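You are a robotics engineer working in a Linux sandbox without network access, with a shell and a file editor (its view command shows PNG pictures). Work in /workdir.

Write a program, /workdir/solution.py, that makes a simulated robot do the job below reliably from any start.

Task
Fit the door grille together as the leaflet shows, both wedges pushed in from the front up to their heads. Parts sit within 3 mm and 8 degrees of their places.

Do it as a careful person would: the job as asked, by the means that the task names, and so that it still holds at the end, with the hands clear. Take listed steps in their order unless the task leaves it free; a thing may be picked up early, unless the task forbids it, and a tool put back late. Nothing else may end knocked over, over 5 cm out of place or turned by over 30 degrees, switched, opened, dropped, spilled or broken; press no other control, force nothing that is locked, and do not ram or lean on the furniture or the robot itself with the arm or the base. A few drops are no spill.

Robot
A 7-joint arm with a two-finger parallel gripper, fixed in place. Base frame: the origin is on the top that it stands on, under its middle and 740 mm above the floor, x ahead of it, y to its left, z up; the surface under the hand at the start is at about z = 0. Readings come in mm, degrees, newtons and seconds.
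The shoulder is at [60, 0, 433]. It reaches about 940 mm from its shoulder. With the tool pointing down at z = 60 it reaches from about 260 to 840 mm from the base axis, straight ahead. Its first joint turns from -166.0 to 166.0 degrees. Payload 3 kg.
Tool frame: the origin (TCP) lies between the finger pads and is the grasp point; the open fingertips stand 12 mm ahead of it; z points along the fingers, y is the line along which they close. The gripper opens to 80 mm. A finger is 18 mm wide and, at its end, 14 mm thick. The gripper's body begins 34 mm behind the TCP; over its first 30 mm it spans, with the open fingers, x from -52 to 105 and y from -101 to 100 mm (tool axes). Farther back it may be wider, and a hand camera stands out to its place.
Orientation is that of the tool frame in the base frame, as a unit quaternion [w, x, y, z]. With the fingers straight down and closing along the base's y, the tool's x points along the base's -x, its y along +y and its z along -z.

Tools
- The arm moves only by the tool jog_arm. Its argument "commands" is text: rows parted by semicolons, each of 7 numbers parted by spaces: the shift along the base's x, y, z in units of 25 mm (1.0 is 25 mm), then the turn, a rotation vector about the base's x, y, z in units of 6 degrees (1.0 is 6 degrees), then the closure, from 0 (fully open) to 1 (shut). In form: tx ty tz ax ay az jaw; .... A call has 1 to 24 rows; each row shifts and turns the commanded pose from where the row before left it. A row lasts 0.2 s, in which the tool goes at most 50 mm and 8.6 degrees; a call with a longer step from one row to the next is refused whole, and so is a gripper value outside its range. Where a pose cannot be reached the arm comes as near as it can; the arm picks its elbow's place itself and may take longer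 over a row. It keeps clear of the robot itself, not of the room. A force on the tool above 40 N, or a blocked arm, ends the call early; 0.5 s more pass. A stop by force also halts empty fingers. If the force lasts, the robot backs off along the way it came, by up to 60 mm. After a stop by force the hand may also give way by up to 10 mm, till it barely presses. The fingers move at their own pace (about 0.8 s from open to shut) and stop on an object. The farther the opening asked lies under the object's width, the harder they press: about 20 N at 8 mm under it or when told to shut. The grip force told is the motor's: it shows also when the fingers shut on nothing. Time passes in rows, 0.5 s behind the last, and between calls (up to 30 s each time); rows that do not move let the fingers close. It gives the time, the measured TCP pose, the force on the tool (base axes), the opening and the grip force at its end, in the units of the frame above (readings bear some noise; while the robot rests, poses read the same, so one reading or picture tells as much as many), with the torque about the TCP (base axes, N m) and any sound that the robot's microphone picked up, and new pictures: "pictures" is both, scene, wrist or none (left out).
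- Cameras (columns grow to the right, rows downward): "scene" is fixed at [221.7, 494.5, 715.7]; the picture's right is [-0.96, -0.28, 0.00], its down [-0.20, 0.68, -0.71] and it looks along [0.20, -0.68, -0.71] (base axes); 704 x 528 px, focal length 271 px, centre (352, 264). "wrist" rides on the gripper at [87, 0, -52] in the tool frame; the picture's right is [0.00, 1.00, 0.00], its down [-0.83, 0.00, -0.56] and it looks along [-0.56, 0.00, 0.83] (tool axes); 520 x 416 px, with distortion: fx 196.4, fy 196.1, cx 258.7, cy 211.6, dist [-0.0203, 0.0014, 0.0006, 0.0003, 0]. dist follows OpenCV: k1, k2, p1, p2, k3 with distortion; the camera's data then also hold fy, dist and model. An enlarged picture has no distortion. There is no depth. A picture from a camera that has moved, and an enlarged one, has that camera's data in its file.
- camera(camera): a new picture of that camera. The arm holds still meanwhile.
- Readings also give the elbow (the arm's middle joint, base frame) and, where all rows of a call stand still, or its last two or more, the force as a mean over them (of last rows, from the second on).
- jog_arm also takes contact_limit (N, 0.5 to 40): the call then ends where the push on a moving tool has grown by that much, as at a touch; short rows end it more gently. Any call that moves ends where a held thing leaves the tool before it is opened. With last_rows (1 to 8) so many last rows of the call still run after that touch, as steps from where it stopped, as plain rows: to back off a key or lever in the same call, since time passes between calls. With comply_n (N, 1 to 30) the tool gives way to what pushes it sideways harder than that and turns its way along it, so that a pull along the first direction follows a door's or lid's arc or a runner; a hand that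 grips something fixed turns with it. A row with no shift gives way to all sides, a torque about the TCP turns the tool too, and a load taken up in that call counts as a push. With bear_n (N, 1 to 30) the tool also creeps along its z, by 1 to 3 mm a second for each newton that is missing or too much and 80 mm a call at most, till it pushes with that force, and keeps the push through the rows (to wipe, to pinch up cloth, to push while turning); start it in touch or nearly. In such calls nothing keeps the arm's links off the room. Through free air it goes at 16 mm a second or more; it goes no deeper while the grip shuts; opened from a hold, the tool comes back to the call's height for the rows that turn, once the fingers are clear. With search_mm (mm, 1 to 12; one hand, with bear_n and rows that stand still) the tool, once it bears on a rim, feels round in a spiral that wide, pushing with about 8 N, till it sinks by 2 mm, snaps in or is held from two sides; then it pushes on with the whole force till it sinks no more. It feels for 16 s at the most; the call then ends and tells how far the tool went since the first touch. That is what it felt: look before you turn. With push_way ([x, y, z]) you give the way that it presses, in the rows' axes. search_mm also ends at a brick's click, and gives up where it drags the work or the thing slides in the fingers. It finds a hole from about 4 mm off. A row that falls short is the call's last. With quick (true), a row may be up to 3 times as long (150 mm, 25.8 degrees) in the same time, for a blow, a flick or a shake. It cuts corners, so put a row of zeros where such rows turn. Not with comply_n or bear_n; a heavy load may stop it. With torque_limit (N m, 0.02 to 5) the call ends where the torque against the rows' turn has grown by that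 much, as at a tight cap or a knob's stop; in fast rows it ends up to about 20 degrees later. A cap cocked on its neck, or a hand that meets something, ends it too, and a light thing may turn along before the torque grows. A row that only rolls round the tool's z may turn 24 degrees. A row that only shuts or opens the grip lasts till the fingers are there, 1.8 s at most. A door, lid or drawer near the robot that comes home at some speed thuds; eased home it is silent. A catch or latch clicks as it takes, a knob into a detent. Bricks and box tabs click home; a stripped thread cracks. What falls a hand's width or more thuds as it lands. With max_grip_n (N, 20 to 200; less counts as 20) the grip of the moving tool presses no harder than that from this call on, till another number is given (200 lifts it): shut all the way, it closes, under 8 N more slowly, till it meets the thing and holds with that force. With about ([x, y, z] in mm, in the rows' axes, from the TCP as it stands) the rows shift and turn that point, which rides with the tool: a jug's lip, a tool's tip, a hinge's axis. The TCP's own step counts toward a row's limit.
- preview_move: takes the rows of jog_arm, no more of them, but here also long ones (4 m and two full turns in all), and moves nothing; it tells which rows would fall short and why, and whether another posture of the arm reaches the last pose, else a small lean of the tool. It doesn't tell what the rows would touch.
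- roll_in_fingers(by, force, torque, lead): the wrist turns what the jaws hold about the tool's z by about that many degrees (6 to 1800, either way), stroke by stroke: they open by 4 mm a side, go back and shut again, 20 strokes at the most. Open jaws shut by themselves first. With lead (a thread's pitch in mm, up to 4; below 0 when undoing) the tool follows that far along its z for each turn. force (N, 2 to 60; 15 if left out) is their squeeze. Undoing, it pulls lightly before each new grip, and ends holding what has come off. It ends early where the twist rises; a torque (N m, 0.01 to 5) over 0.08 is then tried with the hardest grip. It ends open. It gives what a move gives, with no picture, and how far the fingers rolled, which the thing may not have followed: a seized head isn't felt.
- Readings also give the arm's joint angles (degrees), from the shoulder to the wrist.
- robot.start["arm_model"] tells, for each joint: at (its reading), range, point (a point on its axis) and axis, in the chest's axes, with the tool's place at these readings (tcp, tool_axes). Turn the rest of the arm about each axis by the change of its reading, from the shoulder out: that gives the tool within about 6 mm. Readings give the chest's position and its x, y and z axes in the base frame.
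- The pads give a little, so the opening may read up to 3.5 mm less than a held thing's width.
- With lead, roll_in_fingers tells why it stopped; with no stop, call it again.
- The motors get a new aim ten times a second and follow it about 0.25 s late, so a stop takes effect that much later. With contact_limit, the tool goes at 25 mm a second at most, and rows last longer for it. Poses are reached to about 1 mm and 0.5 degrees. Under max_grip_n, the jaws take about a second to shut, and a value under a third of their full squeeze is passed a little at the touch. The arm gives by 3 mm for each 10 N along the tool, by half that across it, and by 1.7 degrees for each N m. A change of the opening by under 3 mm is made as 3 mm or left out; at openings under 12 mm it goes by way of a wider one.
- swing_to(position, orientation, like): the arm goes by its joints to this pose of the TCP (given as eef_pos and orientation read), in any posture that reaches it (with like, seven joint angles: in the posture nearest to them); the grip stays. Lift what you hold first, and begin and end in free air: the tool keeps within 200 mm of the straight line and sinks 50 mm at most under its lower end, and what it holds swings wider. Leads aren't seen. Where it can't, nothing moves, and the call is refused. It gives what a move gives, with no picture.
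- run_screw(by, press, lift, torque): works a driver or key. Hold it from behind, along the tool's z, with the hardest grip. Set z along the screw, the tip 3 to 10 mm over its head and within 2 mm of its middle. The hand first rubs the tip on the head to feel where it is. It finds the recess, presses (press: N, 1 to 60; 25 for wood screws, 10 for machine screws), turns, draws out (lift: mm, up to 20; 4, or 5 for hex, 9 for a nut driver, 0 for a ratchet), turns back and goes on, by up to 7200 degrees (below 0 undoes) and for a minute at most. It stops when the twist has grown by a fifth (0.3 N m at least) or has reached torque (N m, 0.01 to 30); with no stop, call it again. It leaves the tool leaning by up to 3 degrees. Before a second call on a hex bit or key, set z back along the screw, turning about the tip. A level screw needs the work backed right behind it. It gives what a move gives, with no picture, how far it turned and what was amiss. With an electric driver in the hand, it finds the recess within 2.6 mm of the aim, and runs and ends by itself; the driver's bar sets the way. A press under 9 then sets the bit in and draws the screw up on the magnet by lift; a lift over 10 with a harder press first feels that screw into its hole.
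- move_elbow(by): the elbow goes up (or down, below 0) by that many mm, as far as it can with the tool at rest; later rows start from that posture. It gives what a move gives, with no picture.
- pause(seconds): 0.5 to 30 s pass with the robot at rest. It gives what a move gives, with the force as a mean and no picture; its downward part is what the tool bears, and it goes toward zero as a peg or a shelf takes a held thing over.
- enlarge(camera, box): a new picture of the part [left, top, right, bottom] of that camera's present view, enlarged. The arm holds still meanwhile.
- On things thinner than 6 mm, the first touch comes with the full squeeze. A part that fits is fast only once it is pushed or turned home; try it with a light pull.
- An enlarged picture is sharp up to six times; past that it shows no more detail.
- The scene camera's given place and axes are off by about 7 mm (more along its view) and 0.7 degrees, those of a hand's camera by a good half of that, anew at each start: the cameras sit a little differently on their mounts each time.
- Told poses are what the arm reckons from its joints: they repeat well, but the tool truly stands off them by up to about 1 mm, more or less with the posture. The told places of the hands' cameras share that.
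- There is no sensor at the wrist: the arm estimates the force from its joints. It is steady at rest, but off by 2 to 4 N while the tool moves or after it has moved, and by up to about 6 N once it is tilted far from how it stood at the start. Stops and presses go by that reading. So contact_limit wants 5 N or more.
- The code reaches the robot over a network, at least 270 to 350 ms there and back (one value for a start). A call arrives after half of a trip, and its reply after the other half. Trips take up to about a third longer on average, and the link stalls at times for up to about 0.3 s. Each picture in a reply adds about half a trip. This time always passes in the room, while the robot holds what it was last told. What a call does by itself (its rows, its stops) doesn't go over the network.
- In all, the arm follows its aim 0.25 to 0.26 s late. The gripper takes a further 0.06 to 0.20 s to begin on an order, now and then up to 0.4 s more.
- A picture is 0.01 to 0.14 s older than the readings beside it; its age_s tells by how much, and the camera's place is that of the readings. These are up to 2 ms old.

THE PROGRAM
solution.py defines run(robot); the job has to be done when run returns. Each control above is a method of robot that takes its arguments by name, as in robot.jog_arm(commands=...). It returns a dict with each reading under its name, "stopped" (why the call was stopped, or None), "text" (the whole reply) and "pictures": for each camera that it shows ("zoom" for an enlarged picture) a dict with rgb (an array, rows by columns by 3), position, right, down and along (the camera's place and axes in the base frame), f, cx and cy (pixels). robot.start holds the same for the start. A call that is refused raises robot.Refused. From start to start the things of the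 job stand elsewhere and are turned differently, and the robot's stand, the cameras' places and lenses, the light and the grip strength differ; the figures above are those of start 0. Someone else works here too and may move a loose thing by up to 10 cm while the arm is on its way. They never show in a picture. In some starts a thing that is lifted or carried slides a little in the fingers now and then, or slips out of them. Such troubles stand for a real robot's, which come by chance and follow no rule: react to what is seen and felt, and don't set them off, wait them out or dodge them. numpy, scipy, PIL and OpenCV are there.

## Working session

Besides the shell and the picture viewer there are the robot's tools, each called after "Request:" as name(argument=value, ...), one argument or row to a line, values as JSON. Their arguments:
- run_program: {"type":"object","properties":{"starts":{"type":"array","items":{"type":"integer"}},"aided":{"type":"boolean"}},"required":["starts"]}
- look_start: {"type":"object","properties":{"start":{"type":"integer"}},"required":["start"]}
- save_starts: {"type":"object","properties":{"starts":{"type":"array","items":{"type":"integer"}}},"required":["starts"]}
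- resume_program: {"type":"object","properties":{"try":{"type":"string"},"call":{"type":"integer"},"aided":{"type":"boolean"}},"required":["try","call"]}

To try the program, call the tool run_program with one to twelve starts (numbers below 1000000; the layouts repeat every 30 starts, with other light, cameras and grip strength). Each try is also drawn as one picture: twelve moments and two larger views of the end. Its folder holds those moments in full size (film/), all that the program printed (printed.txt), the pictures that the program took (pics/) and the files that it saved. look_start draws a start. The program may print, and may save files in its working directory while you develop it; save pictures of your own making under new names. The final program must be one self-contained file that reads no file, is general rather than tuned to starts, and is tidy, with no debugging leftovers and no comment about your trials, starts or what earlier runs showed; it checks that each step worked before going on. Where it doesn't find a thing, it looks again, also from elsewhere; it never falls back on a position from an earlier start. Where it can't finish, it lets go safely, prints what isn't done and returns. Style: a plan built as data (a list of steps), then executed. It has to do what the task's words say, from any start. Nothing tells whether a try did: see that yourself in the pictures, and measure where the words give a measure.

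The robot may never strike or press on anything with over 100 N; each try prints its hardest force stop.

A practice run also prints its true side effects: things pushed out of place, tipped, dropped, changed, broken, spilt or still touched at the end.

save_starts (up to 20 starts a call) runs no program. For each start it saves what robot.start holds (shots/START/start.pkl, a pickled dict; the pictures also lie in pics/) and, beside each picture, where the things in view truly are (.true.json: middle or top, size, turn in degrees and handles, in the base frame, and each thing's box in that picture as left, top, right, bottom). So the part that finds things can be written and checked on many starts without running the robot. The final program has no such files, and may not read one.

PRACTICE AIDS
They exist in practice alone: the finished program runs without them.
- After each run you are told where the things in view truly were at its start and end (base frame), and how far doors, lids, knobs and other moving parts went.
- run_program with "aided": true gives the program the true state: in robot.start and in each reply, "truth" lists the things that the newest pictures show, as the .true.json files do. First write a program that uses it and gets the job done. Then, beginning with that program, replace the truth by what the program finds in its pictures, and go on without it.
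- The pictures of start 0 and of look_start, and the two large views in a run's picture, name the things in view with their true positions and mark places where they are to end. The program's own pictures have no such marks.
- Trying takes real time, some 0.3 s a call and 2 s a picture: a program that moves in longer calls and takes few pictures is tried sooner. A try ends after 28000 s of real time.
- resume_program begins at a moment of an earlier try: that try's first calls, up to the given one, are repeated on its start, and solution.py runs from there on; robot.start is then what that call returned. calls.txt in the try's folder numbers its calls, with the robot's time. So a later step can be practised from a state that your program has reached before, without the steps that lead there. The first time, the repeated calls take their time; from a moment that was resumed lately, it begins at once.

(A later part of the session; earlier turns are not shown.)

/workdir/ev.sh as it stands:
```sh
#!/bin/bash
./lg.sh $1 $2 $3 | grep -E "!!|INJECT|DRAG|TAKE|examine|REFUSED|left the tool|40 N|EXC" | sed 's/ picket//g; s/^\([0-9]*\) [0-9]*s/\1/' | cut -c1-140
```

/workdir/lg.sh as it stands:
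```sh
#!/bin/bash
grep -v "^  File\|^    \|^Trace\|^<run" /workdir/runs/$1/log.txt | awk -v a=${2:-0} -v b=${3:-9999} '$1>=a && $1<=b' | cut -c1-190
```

Request:
run_program(
  starts=[44,47,48,49,73,30],
  aided=true,
)

```text
start 44: the program ran to its end; ended at 1435 s after 600 calls; force stops 0; side effects: none; picture: runs/041_start44/film.png
truly, at the start (base frame, mm): twisted picket middle [640.0, 513.0, 95.0], turned -135.0 degrees; ball finial middle [372.0, 219.0, 21.0], turned -3.0 degrees; beaded picket middle [562.0, 435.0, 95.0], turned -135.0 degrees; bud finial middle [334.0, 135.0, 22.0], turned -62.0 degrees; twisted picket middle [601.0, 474.0, 95.0], turned -135.0 degrees; ball finial middle [210.0, 102.0, 21.0], turned 85.0 degrees; copper ring middle [509.0, 608.0, 29.0], turned -135.0 degrees; copper ring middle [552.0, 566.0, 29.0], turned -135.0 degrees; copper ring middle [453.0, 551.0, 29.0], turned -135.0 degrees; copper ring middle [495.0, 509.0, 29.0], turned -135.0 degrees; slotted rail middle [294.0, 341.0, 16.0], turned -131.0 degrees; cap rail middle [257.0, 408.0, 16.0], turned -135.0 degrees; brass wedge middle [119.0, 278.0, 10.0], turned -171.0 degrees; brass wedge middle [167.0, 146.0, 10.0], turned -98.0 degrees
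truly, at the end (base frame, mm): twisted picket middle [406.0, 329.0, 99.0], turned -134.0 degrees; beaded picket middle [371.0, 293.0, 99.0], turned -134.0 degrees; bud finial middle [334.0, 135.0, 22.0], turned -62.0 degrees; twisted picket middle [336.0, 258.0, 99.0], turned -136.0 degrees; ball finial middle [514.0, 273.0, 21.0], turned 103.0 degrees; copper ring middle [272.0, 548.0, 16.0], turned -106.0 degrees; copper ring middle [390.0, 311.0, 137.0], turned -135.0 degrees; copper ring middle [354.0, 276.0, 137.0], turned -136.0 degrees; copper ring middle [425.0, 347.0, 137.0], turned -135.0 degrees; slotted rail middle [372.0, 294.0, 118.0], turned -135.0 degrees; cap rail middle [257.0, 408.0, 16.0], turned -135.0 degrees; brass wedge middle [119.0, 278.0, 10.0], turned -171.0 degrees; brass wedge middle [371.0, 553.0, 10.0], turned 45.0 degrees
13 setbacks 7 fitted; t 1434.7 cpu 350 MB 364

start 47: the program ran to its end; ended at 924 s after 474 calls; force stops 0; side effects: none; picture: runs/041_start47/film.png
truly, at the start (base frame, mm): twisted picket middle [442.0, -710.0, 95.0], turned 135.0 degrees; ball finial middle [99.0, -257.0, 21.0], turned -141.0 degrees; beaded picket middle [364.0, -633.0, 95.0], turned 135.0 degrees; bud finial middle [283.0, -196.0, 22.0], turned 75.0 degrees; twisted picket middle [403.0, -672.0, 95.0], turned 135.0 degrees; ball finial middle [106.0, -486.0, 21.0], turned -148.0 degrees; copper ring middle [538.0, -580.0, 29.0], turned 135.0 degrees; copper ring middle [495.0, -622.0, 29.0], turned 135.0 degrees; copper ring middle [481.0, -523.0, 29.0], turned 135.0 degrees; copper ring middle [439.0, -566.0, 29.0], turned 135.0 degrees; slotted rail middle [269.0, -361.0, 16.0], turned 130.0 degrees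; cap rail middle [337.0, -327.0, 16.0], turned 135.0 degrees; brass wedge middle [61.0, -218.0, 10.0], turned 165.0 degrees; brass wedge middle [231.0, -190.0, 10.0], turned 132.0 degrees
truly, at the end (base frame, mm): twisted picket middle [188.0, -407.0, 99.0], turned 136.0 degrees; ball finial middle [257.0, -477.0, 190.0], turned -142.0 degrees; beaded picket middle [223.0, -442.0, 99.0], turned 136.0 degrees; bud finial middle [224.0, -441.0, 191.0], turned 75.0 degrees; twisted picket middle [258.0, -477.0, 99.0], turned 144.0 degrees; ball finial middle [188.0, -407.0, 190.0], turned -163.0 degrees; copper ring middle [171.0, -389.0, 137.0], turned 135.0 degrees; copper ring middle [276.0, -496.0, 137.0], turned 135.0 degrees; copper ring middle [241.0, -460.0, 137.0], turned 135.0 degrees; copper ring middle [206.0, -425.0, 137.0], turned 135.0 degrees; slotted rail middle [223.0, -442.0, 118.0], turned -45.0 degrees; cap rail middle [223.0, -442.0, 165.0], turned 135.0 degrees; brass wedge middle [295.0, -513.0, 179.0], turned 135.0 degrees; brass wedge middle [151.0, -370.0, 179.0], turned 135.0 degrees; leaflet middle [24.0, -621.0, 133.0], turned 142.0 degrees
3 setbacks 14 fitted; t 923.2 cpu 162 MB 370

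start 48: the program ran to its end; ended at 902 s after 466 calls; force stops 0; side effects: none; picture: runs/041_start48/film.png
truly, at the start (base frame, mm): twisted picket middle [442.0, -710.0, 95.0], turned 135.0 degrees; ball finial middle [119.0, -453.0, 21.0], turned -141.0 degrees; beaded picket middle [364.0, -633.0, 95.0], turned 135.0 degrees; bud finial middle [10.0, -301.0, 22.0], turned 110.0 degrees; twisted picket middle [403.0, -672.0, 95.0], turned 135.0 degrees; ball finial middle [113.0, -211.0, 21.0], turned -107.0 degrees; copper ring middle [538.0, -580.0, 29.0], turned 135.0 degrees; copper ring middle [495.0, -622.0, 29.0], turned 135.0 degrees; copper ring middle [481.0, -523.0, 29.0], turned 135.0 degrees; copper ring middle [439.0, -566.0, 29.0], turned 135.0 degrees; slotted rail middle [292.0, -372.0, 16.0], turned 135.0 degrees; cap rail middle [334.0, -332.0, 16.0], turned 133.0 degrees; brass wedge middle [242.0, -204.0, 10.0], turned 103.0 degrees; brass wedge middle [34.0, -158.0, 10.0], turned 104.0 degrees; leaflet middle [8.0, -592.0, 133.0], turned 149.0 degrees
truly, at the end (base frame, mm): twisted picket middle [188.0, -406.0, 99.0], turned 136.0 degrees; ball finial middle [188.0, -407.0, 190.0], turned -126.0 degrees; beaded picket middle [223.0, -442.0, 99.0], turned 136.0 degrees; bud finial middle [223.0, -442.0, 191.0], turned 109.0 degrees; twisted picket middle [259.0, -477.0, 99.0], turned 135.0 degrees; ball finial middle [259.0, -478.0, 190.0], turned -107.0 degrees; copper ring middle [277.0, -496.0, 137.0], turned 135.0 degrees; copper ring middle [206.0, -425.0, 137.0], turned 135.0 degrees; copper ring middle [241.0, -460.0, 137.0], turned 135.0 degrees; copper ring middle [171.0, -389.0, 137.0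], turned 135.0 degrees; slotted rail middle [223.0, -442.0, 118.0], turned 135.0 degrees; cap rail middle [223.0, -442.0, 165.0], turned 135.0 degrees; brass wedge middle [295.0, -514.0, 179.0], turned 135.0 degrees; brass wedge middle [151.0, -371.0, 179.0], turned 135.0 degrees; leaflet middle [8.0, -592.0, 133.0], turned 149.0 degrees
1 setbacks 14 fitted; t 901.9 cpu 177 MB 390

start 49: the program ran to its end; ended at 907 s after 356 calls; force stops 0; side effects: none; picture: runs/041_start49/film.png
truly, at the start (base frame, mm): twisted picket middle [442.0, -710.0, 95.0], turned 135.0 degrees; ball finial middle [219.0, -568.0, 21.0], turned 33.0 degrees; beaded picket middle [364.0, -633.0, 95.0], turned 135.0 degrees; bud finial middle [185.0, -329.0, 22.0], turned -97.0 degrees; twisted picket middle [403.0, -672.0, 95.0], turned 135.0 degrees; ball finial middle [-45.0, -200.0, 21.0], turned 55.0 degrees; copper ring middle [538.0, -580.0, 29.0], turned 135.0 degrees; copper ring middle [495.0, -622.0, 29.0], turned 135.0 degrees; copper ring middle [481.0, -523.0, 29.0], turned 135.0 degrees; copper ring middle [439.0, -566.0, 29.0], turned 135.0 degrees; slotted rail middle [292.0, -372.0, 16.0], turned 135.0 degrees; cap rail middle [337.0, -327.0, 16.0], turned 135.0 degrees; brass wedge middle [219.0, -221.0, 10.0], turned 131.0 degrees; brass wedge middle [175.0, -80.0, 10.0], turned 112.0 degrees; leaflet middle [-32.0, -602.0, 133.0], turned 134.0 degrees
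truly, at the end (base frame, mm): twisted picket middle [188.0, -407.0, 99.0], turned 135.0 degrees; ball finial middle [262.0, -642.0, 21.0], turned -29.0 degrees; beaded picket middle [223.0, -442.0, 99.0], turned 136.0 degrees; bud finial middle [-196.0, -362.0, 22.0], turned 39.0 degrees; twisted picket middle [258.0, -477.0, 99.0], turned 135.0 degrees; ball finial middle [-45.0, -200.0, 21.0], turned 55.0 degrees; copper ring middle [538.0, -580.0, 29.0], turned 135.0 degrees; copper ring middle [495.0, -622.0, 29.0], turned 135.0 degrees; copper ring middle [481.0, -523.0, 29.0], turned 135.0 degrees; copper ring middle [439.0, -566.0, 29.0], turned 135.0 degrees; slotted rail middle [223.0, -442.0, 157.0], turned 135.0 degrees; cap rail middle [403.0, -301.0, 4.0], turned 135.0 degrees; brass wedge middle [219.0, -221.0, 10.0], turned 131.0 degrees; brass wedge middle [175.0, -80.0, 10.0], turned 112.0 degrees; leaflet middle [-32.0, -602.0, 133.0], turned 134.0 degrees
10 setbacks 3 fitted; t 907.1 cpu 390 MB 368

start 73: the program ran to its end; ended at 857 s after 427 calls; force stops 0; side effects: none; picture: runs/041_start73/film.png
truly, at the start (base frame, mm): twisted picket middle [815.0, 10.0, 95.0], turned 180.0 degrees; ball finial middle [260.0, -120.0, 21.0], turned -140.0 degrees; beaded picket middle [705.0, 10.0, 95.0], turned -180.0 degrees; bud finial middle [295.0, 240.0, 22.0], turned -165.0 degrees; twisted picket middle [760.0, 10.0, 95.0], turned 180.0 degrees; ball finial middle [270.0, 2.0, 21.0], turned 145.0 degrees; copper ring middle [790.0, 170.0, 29.0], turned 180.0 degrees; copper ring middle [790.0, 110.0, 29.0], turned 180.0 degrees; copper ring middle [710.0, 170.0, 29.0], turned 180.0 degrees; copper ring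 middle [710.0, 110.0, 29.0], turned 180.0 degrees; slotted rail middle [497.0, 139.0, 16.0], turned -167.0 degrees; cap rail middle [470.0, 207.0, 16.0], turned 180.0 degrees; brass wedge middle [294.0, 152.0, 10.0], turned 167.0 degrees; brass wedge middle [203.0, 234.0, 10.0], turned -175.0 degrees
truly, at the end (base frame, mm): twisted picket middle [420.0, 45.0, 99.0], turned 180.0 degrees; ball finial middle [519.0, 45.0, 190.0], turned 174.0 degrees; beaded picket middle [470.0, 45.0, 99.0], turned -180.0 degrees; bud finial middle [469.0, 44.0, 191.0], turned -165.0 degrees; twisted picket middle [520.0, 45.0, 99.0], turned -179.0 degrees; ball finial middle [421.0, 46.0, 190.0], turned 174.0 degrees; copper ring middle [495.0, 44.0, 137.0], turned -180.0 degrees; copper ring middle [394.0, 44.0, 137.0], turned 180.0 degrees; copper ring middle [545.0, 44.0, 137.0], turned -179.0 degrees; copper ring middle [444.0, 45.0, 137.0], turned -180.0 degrees; slotted rail middle [469.0, 45.0, 118.0], turned 180.0 degrees; cap rail middle [470.0, 44.0, 165.0], turned -180.0 degrees; brass wedge middle [368.0, 45.0, 179.0], turned 177.0 degrees; brass wedge middle [572.0, 44.0, 179.0], turned -180.0 degrees; leaflet middle [550.0, -169.0, 133.0], turned 175.0 degrees
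3 setbacks 14 fitted; t 856.2 cpu 148 MB 296

start 30: the program ran to its end; ended at 1515 s after 731 calls; force stops 0; side effects: none; picture: runs/041_start30/film.png
truly, at the start (base frame, mm): twisted picket middle [815.0, 10.0, 95.0], turned 180.0 degrees; ball finial middle [476.0, -41.0, 21.0], turned 157.0 degrees; beaded picket middle [705.0, 10.0, 95.0], turned -180.0 degrees; bud finial middle [239.0, 275.0, 22.0], turned -32.0 degrees; twisted picket middle [760.0, 10.0, 95.0], turned 180.0 degrees; ball finial middle [270.0, 67.0, 21.0], turned 71.0 degrees; copper ring middle [790.0, 170.0, 29.0], turned 180.0 degrees; copper ring middle [790.0, 110.0, 29.0], turned 180.0 degrees; copper ring middle [710.0, 170.0, 29.0], turned 180.0 degrees; copper ring middle [710.0, 110.0, 29.0], turned 180.0 degrees; slotted rail middle [449.0, 153.0, 16.0], turned 179.0 degrees; cap rail middle [470.0, 207.0, 16.0], turned 180.0 degrees; brass wedge middle [301.0, 255.0, 10.0], turned 179.0 degrees; brass wedge middle [190.0, 153.0, 10.0], turned -168.0 degrees
truly, at the end (base frame, mm): twisted picket middle [520.0, 45.0, 99.0], turned -178.0 degrees; ball finial middle [521.0, 45.0, 190.0], turned 77.0 degrees; beaded picket middle [470.0, 45.0, 99.0], turned -179.0 degrees; bud finial middle [470.0, 45.0, 191.0], turned -32.0 degrees; twisted picket middle [420.0, 45.0, 99.0], turned 177.0 degrees; ball finial middle [420.0, 45.0, 190.0], turned 11.0 degrees; copper ring middle [545.0, 45.0, 137.0], turned 180.0 degrees; copper ring middle [395.0, 44.0, 137.0], turned -180.0 degrees; copper ring middle [445.0, 45.0, 137.0], turned 180.0 degrees; copper ring middle [495.0, 45.0, 137.0], turned 180.0 degrees; slotted rail middle [470.0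, 45.0, 118.0], turned -180.0 degrees; cap rail middle [471.0, 46.0, 165.0], turned -180.0 degrees; brass wedge middle [572.0, 44.0, 179.0], turned -180.0 degrees; brass wedge middle [368.0, 44.0, 179.0], turned -180.0 degrees; leaflet middle [570.0, -242.0, 133.0], turned 179.0 degrees
7 setbacks 14 fitted; t 1514.1 cpu 322 MB 320
```

```bash
cd /workdir; ./ev.sh 041_start44 | cut -c1-170 | tail -60; echo; ./ev.sh 041_start49 | cut -c1-170
```

```text
39  examine twisted 0.56 [-290 35 95] TRUE [-0.1 0.7 0] tilt 0/0
43  examine copper ring 0.59 [-320 -125 29] TRUE [-0.5 0.3 -0.4] tilt 0/0
47  examine copper ring 0.66 [-240 -65 29] TRUE [-0.2 0.3 -0.3] tilt 0/0
53  examine ball finial 0.67 [52 53 21] TRUE [0.4 0.1 -0.2] tilt 0/0
90  examine ball finial 0.73 [250 22 21] TRUE [-0.3 0.7 -0.1] tilt 0/0
98  examine brass wedge 0.66 [249 -40 9.5] TRUE [0.1 0 0.5] tilt 0/0
98 TAKE slotted rail [294 341 16] cost 6.5 tilt 0  to [231 473]
120 TAKE ball finial [210 101 21] cost 4.6 tilt 22  to [511 273]
139 TAKE brass wedge [167 146 10] cost 25.9 tilt 42 makeshift to [371 553]
149 !! left twisted: the fingers met something
149 TAKE brass wedge [167 146 10] cost 26.9 tilt 40 makeshift to [371 553]
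163  examine brass wedge 0.65 [249 -40 9.5] TRUE [0.2 -0.1 0.5] tilt 0/0
163 !! left twisted: it is no longer where it was
163 TAKE brass wedge [167 146 10] cost 27.3 tilt 40 makeshift to [371 553]
183 TAKE twisted [640 512 95] cost 0.8 tilt 0 
211 TAKE twisted [601 473 95] cost 0.8 tilt 0 
237 TAKE beaded [562 435 95] cost 0.9 tilt 0 
262 TAKE slotted rail [232 474 4.0] cost 3.0 tilt 0 
297 TAKE copper ring [495 509 29] cost 10.5 tilt 6 
319 TAKE copper ring [552 565 29] cost 9.2 tilt 0 
341 TAKE copper ring [509 608 29] cost 9.2 tilt 0 
386 !! third ring: it did not go into its seat
399  examine copper ring PHANTOM [-320 -125 29] TRUE [-56 -57 -0.4] tilt 0/0
427  examine copper ring 0.76 [-411 -125 13] TRUE [4.8 4.7 2.8] tilt 55/52
427 TAKE copper ring [453 550 29] cost 9.2 tilt 0 
448 TAKE copper ring [574 672 13] cost 10.8 tilt 27 makeshift to [313 555]
467  examine copper ring 0.61 [-131 -214 17] TRUE [0.5 -0.5 -0.8] tilt 55/52
467 !! fourth ring: it did not stay where it was set down
467 TAKE copper ring [312 538 17] cost 9.8 tilt 27 makeshift to [313 555]
486  examine copper ring 0.69 [-136 -220 17] TRUE [0.3 1.0 -0.5] tilt 55/53
486 !! fourth ring: it did not stay where it was set down
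486 TAKE copper ring [313 545 17] cost 9.9 tilt 26 makeshift to [276 560]
505  examine copper ring 0.66 [-110 -251 17] TRUE [0.1 0.5 -0.9] tilt 55/55
505 !! fourth ring: it did not stay where it was set down
505 TAKE copper ring [272 548 17] cost 9.9 tilt 24 makeshift to [276 560]
524  examine copper ring 0.70 [-109 -250 16] TRUE [-0.5 0.8 0] tilt 55/56
524 !! fourth ring: it did not stay where it was set down
524 TAKE copper ring [272 547 16] cost 9.9 tilt 23 makeshift to [276 560]
543  examine copper ring 0.66 [-109 -250 16] TRUE [0.6 -0.1 -0.1] tilt 55/55
543 !! fourth ring: it did not stay where it was set down
543 TAKE copper ring [272 547 16] cost 9.9 tilt 24 makeshift to [276 560]
562  examine copper ring 0.69 [-110 -250 16] TRUE [0.2 0.1 -0.5] tilt 55/55
562 !! fourth ring: it did not stay where it was set down
562 TAKE copper ring [273 548 16] cost 9.9 tilt 24 makeshift to [276 560]
581  examine copper ring 0.69 [-110 -250 17] TRUE [0.5 0.5 -0.9] tilt 55/55
581 !! fourth ring: it did not stay where it was set down
581 TAKE copper ring [273 548 17] cost 9.9 tilt 24 makeshift to [276 560]
600  examine copper ring 0.66 [-110 -250 17] TRUE [-0.3 0 -0.5] tilt 55/55
600 !! fourth ring: it did not stay where it was set down
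600 !! Stopped: the fourth ring could not be fitted
600 !! Not fitted: fourth ring, cap rail, left wedge, right wedge, left ball finial, right ball finial, bud finial.

42 TAKE slotted rail [293 -372 16] cost 6.7 tilt 0  to [403 -302]
62 TAKE twisted [403 -672 95] cost 0.8 tilt 0 
89 TAKE twisted [442 -710 95] cost 1.3 tilt 10 
113 TAKE beaded [364 -633 95] cost 0.9 tilt 0 
138 TAKE slotted rail [404 -302 4.0] cost 3.0 tilt 0 
178 !! slotted rail: the slotted rail is not in its seat
186  examine slotted rail 0.75 [0.3 0.7 156] TRUE [-0.6 0 0.4] tilt 4/4
186 TAKE slotted rail [223 -442 156] cost 5.1 tilt 14 
197 !! slotted rail: it did not come up
205  examine slotted rail 0.81 [0.3 0.7 156] TRUE [0.4 0 0.4] tilt 5/4
205 TAKE slotted rail [223 -442 156] cost 11.3 tilt 31 makeshift to [412 -293]
217 !! slotted rail: it did not come up
225  examine slotted rail 0.74 [-0.2 0.1 157] TRUE [-0.3 0 0.4] tilt 9/8
225 TAKE slotted rail [223 -442 157] cost 9.9 tilt 9 
237 !! slotted rail: it did not come up
245  examine slotted rail 0.62 [0.3 -0.2 157] TRUE [-0.2 -0.6 0.2] tilt 9/9
245 TAKE slotted rail [223 -441 157] cost 4.5 tilt 9 
256 !! slotted rail: it did not come up
264  examine slotted rail 0.75 [-0.1 0.1 156] TRUE [-0.3 0 0.6] tilt 9/8
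264 TAKE bud finial [185 -329 22] cost 4.6 tilt 12  to [-197 -362]
283 TAKE ball finial [220 -568 21] cost 4.0 tilt 32  to [263 -642]
301 TAKE cap rail [338 -327 16] cost 5.3 tilt 0  to [403 -302]
325  examine slotted rail 0.67 [0.2 -0.2 157] TRUE [-0.3 -0.5 -0.4] tilt 9/8
325 !! slotted rail: there is no way to take it
325 TAKE slotted rail [223 -442 157] cost 4.2 tilt 16 
337 !! slotted rail: it did not come up
345  examine slotted rail 0.75 [0.3 -0.1 157] TRUE [-0.2 -0.4 0.1] tilt 9/8
345 TAKE slotted rail [223 -442 157] cost 8.8 tilt 8 
356 !! slotted rail: it did not come up
356 !! Stopped: the slotted rail could not be fitted
356 !! Not fitted: slotted rail, first ring, second ring, third ring, fourth ring, cap rail, left wedge, right wedge, left ball finial, righ
```

```bash
cd /workdir && ./lg.sh 041_start44 341 470 | cut -c1-200; echo; ./lg.sh 041_start49 138 240 | cut -c1-200
```

```text
341 806s  look_over second ring [-0.4 0.7 0.7] 0.37 TRUE [0.4 -0.2 0.3] tilt 0/0
341 806s STEP third ring cpu 221
341 806s TAKE copper ring [509 608 29] cost 9.2 tilt 0 
343 816s  confirm copper ring True 0.56 [0 -0.6 0 -0.2 0.1 -0.6] TRUE [-0.1 0 -0.4] tilt 0/0
348 826s  width 7.6
352 832s  sight 0.64 free 0.64 [-0.6 0.4 0.1] hand [0 0.1 0 0] base [0.4 0.2 -0.3] TRUE [0.1 -0.1 -0.1] tilt 1/0
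355 838s  sight 0.00 free 0.64 - hand [0 0.1 0 0] base [0.2 -0.1 -0.2] TRUE [0.4 -0.3 -5.8] tilt 0/0
357 842s   stop: row 8: the force on the tool changed by as much a [0.2 -3.4 0.7]
359 843s  sight 0.00 free 0.64 - hand [0 0.1 0 0] base [-1.1 0.4 -0.1] TRUE [0.1 0.3 -6.3] tilt 0/0
360 846s   stop: row 6: the force on the tool changed by as much a [-0.9 -2.8 0.5]
362 847s  sight 0.00 free 0.64 - hand [0 0.1 0 0] base [-1.1 0.5 -0.2] TRUE [-0.4 -0.1 -5.6] tilt 1/0
363 850s   stop: row 7: the force on the tool changed by as much a [1.0 -3.4 1.7]
365 851s  sight 0.00 free 0.64 - hand [0 0.1 0 0] base [-1.4 0.8 -0.3] TRUE [0 -0.2 -5.2] tilt 1/0
366 854s   stop: row 7: the force on the tool changed by as much a [0.8 -1.5 0.9]
368 856s  sight 0.00 free 0.64 - hand [0 0.1 0 0] base [-1.1 0.4 -0.2] TRUE [-0.8 -0.6 -5.2] tilt 3/0
369 858s   stop: row 7: the force on the tool changed by as much a [0.9 -1.6 1.6]
371 860s  sight 0.00 free 0.64 - hand [0 0.1 0 0] base [-1.7 0.3 -0.5] TRUE [-1.0 -0.7 -5.2] tilt 4/0
372 863s   stop: row 7: the force on the tool changed by as much a [1.5 -3.5 2.6]
374 864s  sight 0.00 free 0.64 - hand [0 0.1 0 0] base [-1.9 0.1 -0.5] TRUE [-1.0 -0.4 -4.8] tilt 3/0
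375 867s   stop: row 8: the force on the tool changed by as much a [0.8 -2.3 1.1]
377 868s  sight 0.00 free 0.64 - hand [0 0.1 0 0] base [-1.6 0.2 -0.6] TRUE [-0.4 -0.6 -5.0] tilt 2/0
378 871s   stop: row 7: the force on the tool changed by as much a [-2.7 -3.6 1.7]
380 872s  sight 0.00 free 0.64 - hand [0 0.1 0 0] base [-1.7 0.2 -0.5] TRUE [0.1 -0.3 -5.3] tilt 2/0
381 876s   stop: row 10: the force on the tool changed by as much  [1.8 1.2 0.3]
383 877s  sight 0.00 free 0.64 - hand [0 0.1 0 0] base [-2.3 0.1 -0.5] TRUE [-0.6 -0.3 -5.5] tilt 2/0
384 880s   stop: row 9: the force on the tool changed by as much a [-2.1 -3.0 2.6]
386 882s  sight 0.00 free 0.64 - hand [0 0.1 0 0] base [-2.3 0.4 -0.5] TRUE [-1.7 -1.1 -4.9] tilt 5/0
386 882s  pressed [-1.8 0.6 12 0 0.3 -0.2] F [1.0 -2.3 -1.0]
386 882s !! third ring: it did not go into its seat
386 882s STEP third ring cpu 227
391 896s  sight 0.47 free 0.47 [0.7 -2.4 -0.2] hand [0.8 0 -2.4 -0.2] TRUE [-1.1 -0.8 -2.9] tilt 5/0
392 900s   stop: row 13: the force on the tool changed by as much  [0.9 -1.8 0.9]
395 904s  confirm copper ring False 0.01 [3.3 -0.6 0 -0.5 0.1 -0.3] TRUE [-53 -55 -0.4] tilt 0/0
399 916s  find ['copper']
399 916s  examine copper ring PHANTOM [-320 -125 29] TRUE [-56 -57 -0.4] tilt 0/0
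404 925s  find ['copper']
404 925s  find ['copper']
408 936s  find ['copper']
408 936s  find ['copper']
423 972s  find ['copper'] copper [-414 -126 16] TRUE [3.8 2.6 -0.5] tilt 55/51
427 984s  find ['copper'] copper [-411 -125 13] TRUE [4.8 4.7 2.8] tilt 55/52
427 984s  examine copper ring 0.76 [-411 -125 13] TRUE [4.8 4.7 2.8] tilt 55/52
427 984s TAKE copper ring [453 550 29] cost 9.2 tilt 0 
429 991s  confirm copper ring True 0.65 [-0.4 -0.6 0 0.5 -0.4 0.4] TRUE [0.3 -0.3 -0.2] tilt 0/0
434 1001s  width 7.6
438 1006s  sight 0.58 free 0.67 [-1.1 -0.4 0.2] hand [-0.6 -0.1 0 0.2] base [-0.2 0.5 -0.4] TRUE [0.2 0.2 -0.9] tilt 0/0
441 1012s  sight 0.00 free 0.67 - hand [-0.6 -0.1 0 0.2] base [-0.2 0.3 -0.5] TRUE [0.6 0.2 -1.1] tilt 0/0
443 1017s   stop: row 10: the force on the tool changed by as much  [0.7 -1.3 0.1]
443 1017s  pressed [0.2 0.6 1.5 -0.1 -0.3 -0.5] F [0.7 -1.3 0.1]
446 1020s  look_over third ring [11 0.2 3.5] 0.00 TRUE [0.5 0.1 0.3] tilt 0/0
448 1029s  look_over third ring [0.1 0.8 0.7] 0.32 TRUE [0.5 0.1 0.3] tilt 0/0
448 1029s STEP fourth ring cpu 251
448 1029s TAKE copper ring [574 672 13] cost 10.8 tilt 27 makeshift to [313 555]
450 1043s  confirm copper ring True 0.77 [-0.5 0.3 2.4 -0.1 -1.5 0.1] TRUE [4.2 3.5 0.5] tilt 55/51
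455 1052s  width 7.6
459 1063s   stop: row 14: the force on the tool changed by as much  [0.9 -2.4 2.3]
463 1069s  confirm copper ring False 0.00 [0.9 0 -0.2 0 0.1 0] TRUE [20 3.9 11] tilt 55/90
467 1078s  find ['copper'] copper [-131 -214 17] TRUE [0.5 -0.5 -0.8] tilt 55/52
467 1078s  examine copper ring 0.61 [-131 -214 17] TRUE [0.5 -0.5 -0.8] tilt 55/52
467 1078s !! fourth ring: it did not stay where it was set down
467 1078s STEP fourth ring cpu 263
467 1078s TAKE copper ring [312 538 17] cost 9.8 tilt 27 makeshift to [313 555]
469 1095s  confirm copper ring True 0.78 [-0.5 -0.5 1.2 -0.3 -3.6 2.4] TRUE [0.2 -0.2 -2.9] tilt 55/48

138 280s  look_over beaded picket [0.1 0.1 0.3] 0.60 TRUE [0 -0.4 0] tilt 0/0
138 280s STEP slotted rail cpu 78
138 280s TAKE slotted rail [404 -302 4.0] cost 3.0 tilt 0 
143 288s  confirm slotted rail True 0.79 [0.1 0.3 0 0 -0.4 0] TRUE [-0.5 0.6 0.1] tilt 0/0
148 298s  width 23.8
154 304s  sight 0.70 free 0.77 [-0.3 -0.8 -0.1] hand [-1.1 0 0 0.4] base [0 0 0] TRUE [0.2 -0.5 -0.5] tilt 0/0
158 308s  sight 0.68 free 0.76 [0.8 -0.8 -0.5] hand [-1.3 0 -0.1 0.2] base [0 0 0] TRUE [1.0 -0.4 -0.3] tilt 1/0
161 318s   touch [0.8 4.4 51 -0.2 -0.1 -0.2] F [3.5 6.5 -2.4]
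162 320s   touch [0.7 -2.7 52 0.1 0.1 -0.2] F [-5.3 -4.1 -3.4]
162 320s  feel [0 0.8 0 0 0 -0.2]
165 324s  sight 0.70 free 0.78 [1.4 -1.1 2.1] hand [-0.1 0.1 -0.1 1.1] TRUE [0.4 -0.3 -0.3] tilt 2/1
166 327s  pressed [0 0.5 39 0 -0.4 0.3] F [-2.0 5.9 7.6]
170 331s  look_over slotted rail [0.1 0.5 30] 0.19 TRUE [-0.5 0.2 39] tilt 4/0
172 336s  look_over slotted rail None 0.02 TRUE [-0.5 0.2 39] tilt 4/0
174 338s  look_over slotted rail None 0.02 TRUE [-0.5 0.2 39] tilt 4/0
176 342s  look_over slotted rail None 0.06 TRUE [-0.5 0.2 39] tilt 4/0
178 348s  look_over slotted rail None 0.04 TRUE [-0.5 0.2 39] tilt 4/0
178 348s !! slotted rail: the slotted rail is not in its seat
178 348s STEP slotted rail cpu 86
182 359s  find ['slotte'] slotte [0.5 0.8 156] TRUE [-0.3 0 0.3] tilt 4/4
186 373s  find ['slotte'] slotte [0.3 0.7 156] TRUE [-0.6 0 0.4] tilt 4/4
186 373s  examine slotted rail 0.75 [0.3 0.7 156] TRUE [-0.6 0 0.4] tilt 4/4
186 373s TAKE slotted rail [223 -442 156] cost 5.1 tilt 14 
189 382s  confirm slotted rail True 0.81 [-0.2 0.8 -0.3 1.4 0.2 0] TRUE [-0.2 0.7 0.7] tilt 4/4
194 392s   stop: row 3: the force on the tool changed by as much a [0.5 1.3 1.8]
197 396s !! slotted rail: it did not come up
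197 396s STEP slotted rail cpu 100
201 402s  find ['slotte'] slotte [0 1.0 155] TRUE [0.4 0.5 0.9] tilt 5/4
205 426s  find ['slotte'] slotte [0.3 0.7 156] TRUE [0.4 0 0.4] tilt 5/4
205 426s  examine slotted rail 0.81 [0.3 0.7 156] TRUE [0.4 0 0.4] tilt 5/4
205 426s TAKE slotted rail [223 -442 156] cost 11.3 tilt 31 makeshift to [412 -293]
209 444s  confirm slotted rail True 0.68 [-0.2 -0.2 0 0.4 0.3 -0.1] TRUE [0.1 0 0.4] tilt 5/4
214 454s   stop: row 3: the force on the tool changed by as much a [3.0 1.4 -0.1]
217 459s !! slotted rail: it did not come up
217 459s STEP slotted rail cpu 123
221 467s  find ['slotte'] slotte [0 -0.1 157] TRUE [-0.3 -0.3 0.1] tilt 9/6
225 483s  find ['slotte'] slotte [-0.2 0.1 157] TRUE [-0.3 0 0.4] tilt 9/8
225 483s  examine slotted rail 0.74 [-0.2 0.1 157] TRUE [-0.3 0 0.4] tilt 9/8
225 483s TAKE slotted rail [223 -442 157] cost 9.9 tilt 9 
229 494s  confirm slotted rail True 0.80 [0.2 -0.1 0.1 0.6 0.3 0.1] TRUE [-0.3 -0.3 0.3] tilt 9/9
234 504s   stop: row 3: the force on the tool changed by as much a [-0.2 0.2 0.8]
237 509s !! slotted rail: it did not come up
237 509s STEP slotted rail cpu 138
```

```bash
cd /workdir && cat ov.py; python ov.py runs/041_start49 160 206 0.75
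```

```text
import sys,glob,cv2
from ortho import tile
d,a,b=sys.argv[1],int(sys.argv[2]),int(sys.argv[3]); sc=float(sys.argv[4]) if len(sys.argv)>4 else 1
fs=[f for f in sorted(glob.glob(d+'/o*.jpg')) if a<=int(f.split('/')[-1][1:].split('_')[0])<=b]
ims=[]
for f in fs:
    im=cv2.resize(cv2.imread(f),None,fx=sc,fy=sc,interpolation=cv2.INTER_AREA); cv2.putText(im,f.split('/')[-1][1:-4],(5,im.shape[0]-8),0,0.5,(0,255,255),1); ims.append(im)
tile(ims,min(len(ims),int(3/sc) if len(ims)!=4 else 2 if sc==1 else 4)); print(len(fs))
14
```

View /workdir/pics/t.png

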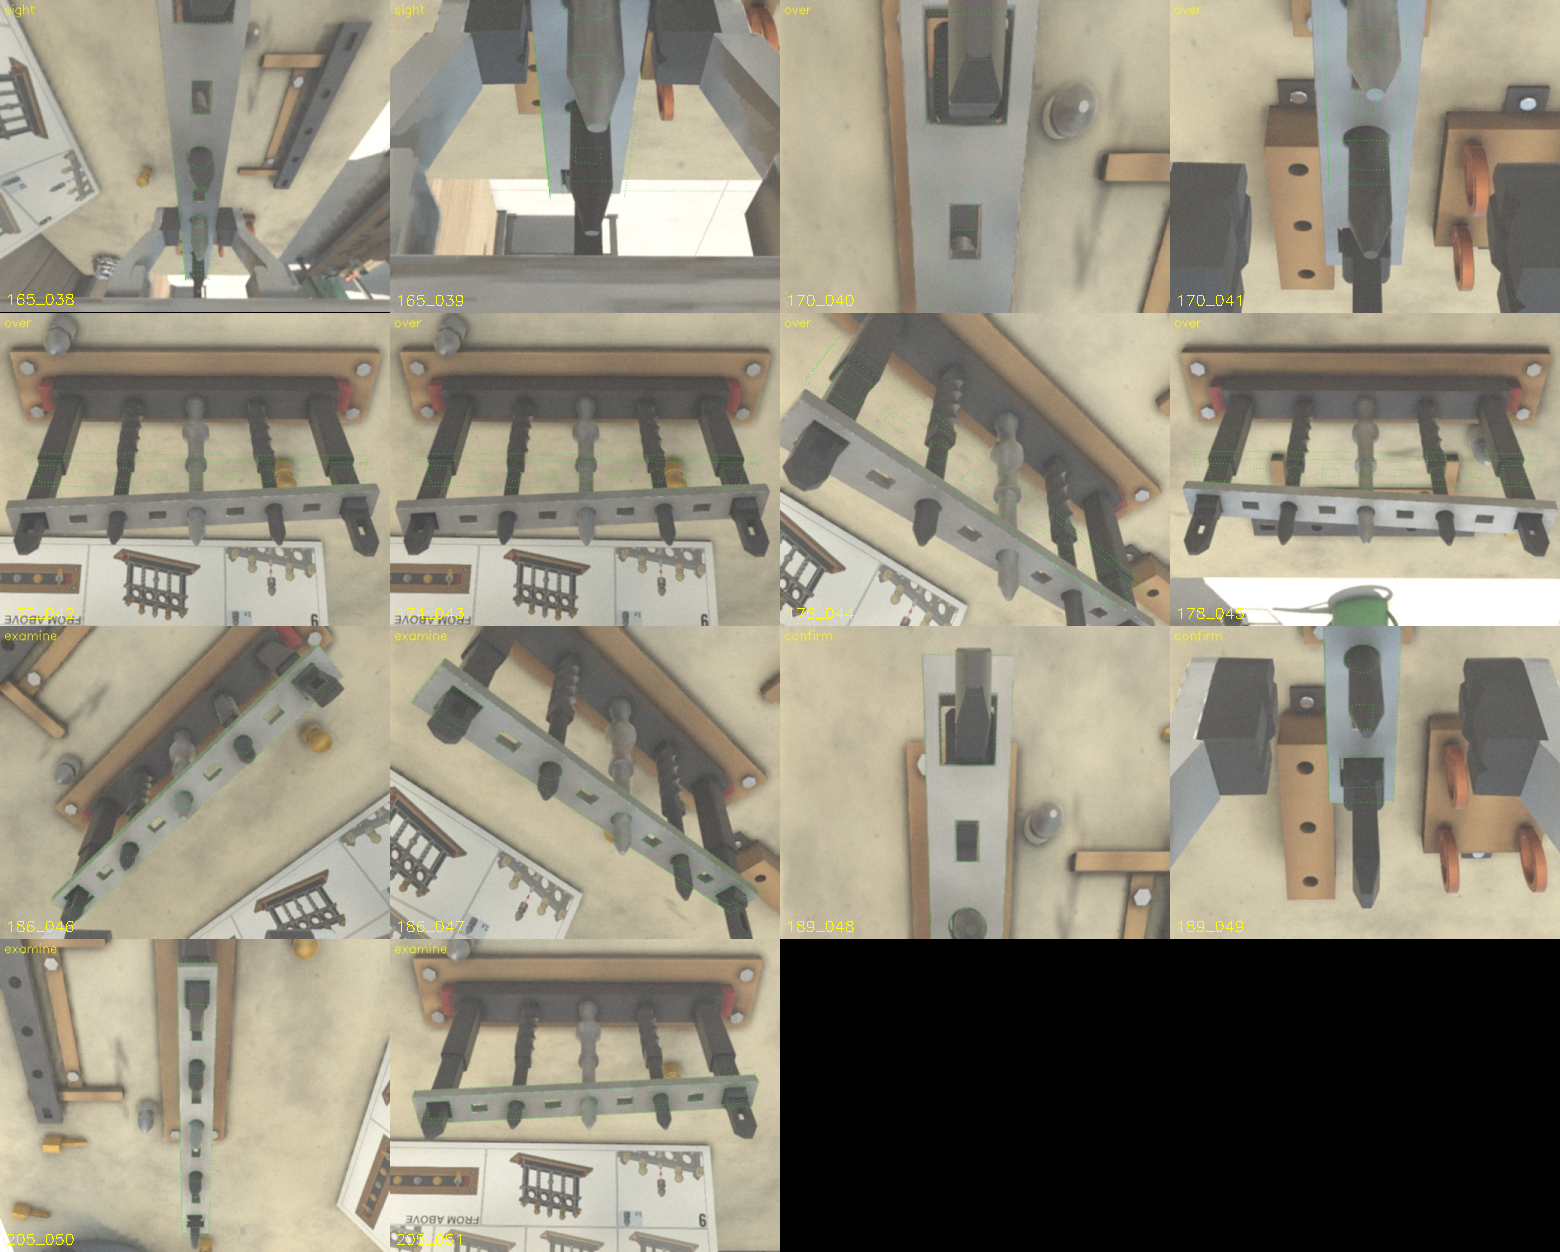

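```bash
cd /workdir && for d in runs/03[2-9]_* runs/04*; do awk -v d=$d '/ feel /{f=$0; n++; getline; s=s" |"substr(f,index(f,"["))" "$4" "$6" "$7$8","$9" pitch"$14" "$NF} /pressed/&&n{print substr(d,6),s,"=>",substr($0,index($0,"[")); n=0; s=""}' $d/log.txt; done | cut -c1-220 | tail -50
```

```text
032_start5  |[0 -0.7 0 0 0 -0.1] 0.74 0.81 [1.3-1.1,-0.2] pitch0.8] 0/0 => [-0.1 0.2 36 -0.1 0.1 0] F [-0.8 -0.3 -4.4]
033_start17  |[0 -0.1 0 0 0 -0.1] 0.77 0.81 [0.3-0.8,-0.3] pitch0.6] 1/0 => [-1.1 0.1 35 -0.1 -0.1 0.1] F [0.1 -0.3 -0.7]
033_start18  |[0 0.5 0 0 0 0] 0.76 0.78 [0.2-0.5,-0.3] pitch-0.3] 0/0 => [0.4 -0.3 35 0.1 -0.1 0.1] F [0.6 0.2 -4.0]
033_start19  |[0 -0.7 0 0 0 0] 0.77 0.77 [0-0.2,-0.1] pitch0.8] 0/0 => [0.7 -0.2 34 0.2 0.3 0.2] F [0.3 -0.4 0]
038_start32  |[0 -0.7 0 0 0 0.1] 0.79 0.81 [0.1-0.1,-1.1] pitch-0.9] 2/1 => [-0.9 0.7 37 0.2 0.8 0] F [6.0 3.8 -0.6]
038_start34  |[0 -0.7 0 0 0 0.1] 0.80 0.80 [-0.1-0.1,0.2] pitch0] 0/0 => [0.8 -0.4 36 -0.4 0.1 0] F [1.2 -1.5 -1.2]
038_start36  |[0 1.8 0 0 0 -0.1] 0.76 0.76 [0-0.2,0.1] pitch0.1] 0/0 => [0.4 -0.2 34 -0.1 0.1 0.2] F [0.9 0.5 -2.3]
038_start37  |[0 0.8 0 0 0 0.2] 0.82 0.82 [-0.7-0.7,-2.0] pitch-6.0] 2/2 => [-0.7 0.6 85 0.4 0.3 0.2] F [-0.1 -0.1 -0.4]
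038_start41  |[0 -0.1 0 0 0 0] 0.76 0.79 [0.3-0.7,-0.4] pitch0.1] 1/0 => [0.3 0.3 35 -0.1 0.1 -0.1] F [2.0 -1.4 -1.8]
038_start43  |[0 0.1 0 0 0 -0.1] 0.75 0.76 [0.3-0.6,-0.4] pitch0.5] 0/0 => [-0.3 -0.1 35 -0.3 0 -0.4] F [-0.2 -0.5 -2.6]
040_start35  |[0 0.7 0 0 0 -0.1] 0.74 0.76 [0.7-0.9,-0.2] pitch0.3] 0/0 => [0.6 0 35 0 0.1 -0.4] F [0.8 0.4 -2.5]
040_start38  |[0 -0.1 0 0 0 -0.1] 0.74 0.80 [0.6-0.9,-0.6] pitch0.4] 0/0 => [-0.7 -0.2 34 0 0.4 0.1] F [-0.6 -2.4 -3.3]
040_start42  |[0 -0.5 0 0 0 -0.1] 0.84 0.83 [0-0.2,-0.2] pitch0.3] 0/0 => [-0.6 -0.2 35 0.2 -0.1 0.2] F [-0.9 1.2 -2.6]
040_start44  |[0 -0.2 0 0 0 -0.1] 0.77 0.78 [0.2-0.4,-0.3] pitch0] 0/0 => [0.4 0.4 35 0 -0.1 0.1] F [-0.5 -0.6 0.5]
040_start45  |[0 -0.6 0 0 0 -0.1] 0.65 0.77 [0.6-1.0,-0.8] pitch0.6] 1/0 => [0 -0.2 35 0 0.3 0.1] F [1.5 -0.2 -1.6]
040_start46  |[0 0.3 0 0 0 0] 0.76 0.78 [0.1-0.6,-0.4] pitch0.5] 0/0 => [0.7 -0.4 36 0.3 0.1 0] F [-0.3 -1.4 -1.6]
041_start30  |[0 -0.9 0 0 0 -0.1] 0.79 0.80 [0.2-0.6,-0.3] pitch0.3] 1/0 => [0.2 -0.5 35 -0.2 -0.1 -0.1] F [1.2 -0.6 -2.9]
041_start44  |[0 0.5 0 0 0 0] 0.75 0.75 [0.5-1.0,-3.2] pitch-2.9] 3/3 => [0.8 0.9 45 0.2 -2.4 0.2] F [4.7 1.1 -4.4]
041_start47  |[0 0.6 0 0 0 0] 0.80 0.80 [-0.20,-0.1] pitch-0.3] 0/0 => [-0.4 0.3 35 0.2 0 0.1] F [1.2 -1.8 -2.3]
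041_start48  |[0 0.1 0 0 0 0] 0.74 0.78 [0.1-0.7,-0.3] pitch0.6] 1/0 => [-0.8 0.5 35 0.2 -0.1 0.2] F [-1.5 1.7 -2.2]
041_start49  |[0 0.8 0 0 0 -0.2] 0.70 0.78 [1.4-1.1,2.1] pitch1.1] 2/1 => [0 0.5 39 0 -0.4 0.3] F [-2.0 5.9 7.6]
041_start73  |[0 1.3 0 0 0 -0.2] 0.74 0.78 [-0.40.4,0.2] pitch-0.8] 1/0 => [-0.2 0.3 35 -0.4 -0.4 -0.1] F [1.3 0 -2.3]
```

```bash
cd /workdir && python ov.py runs/041_start44 427 487 0.6
```

```text
15
```

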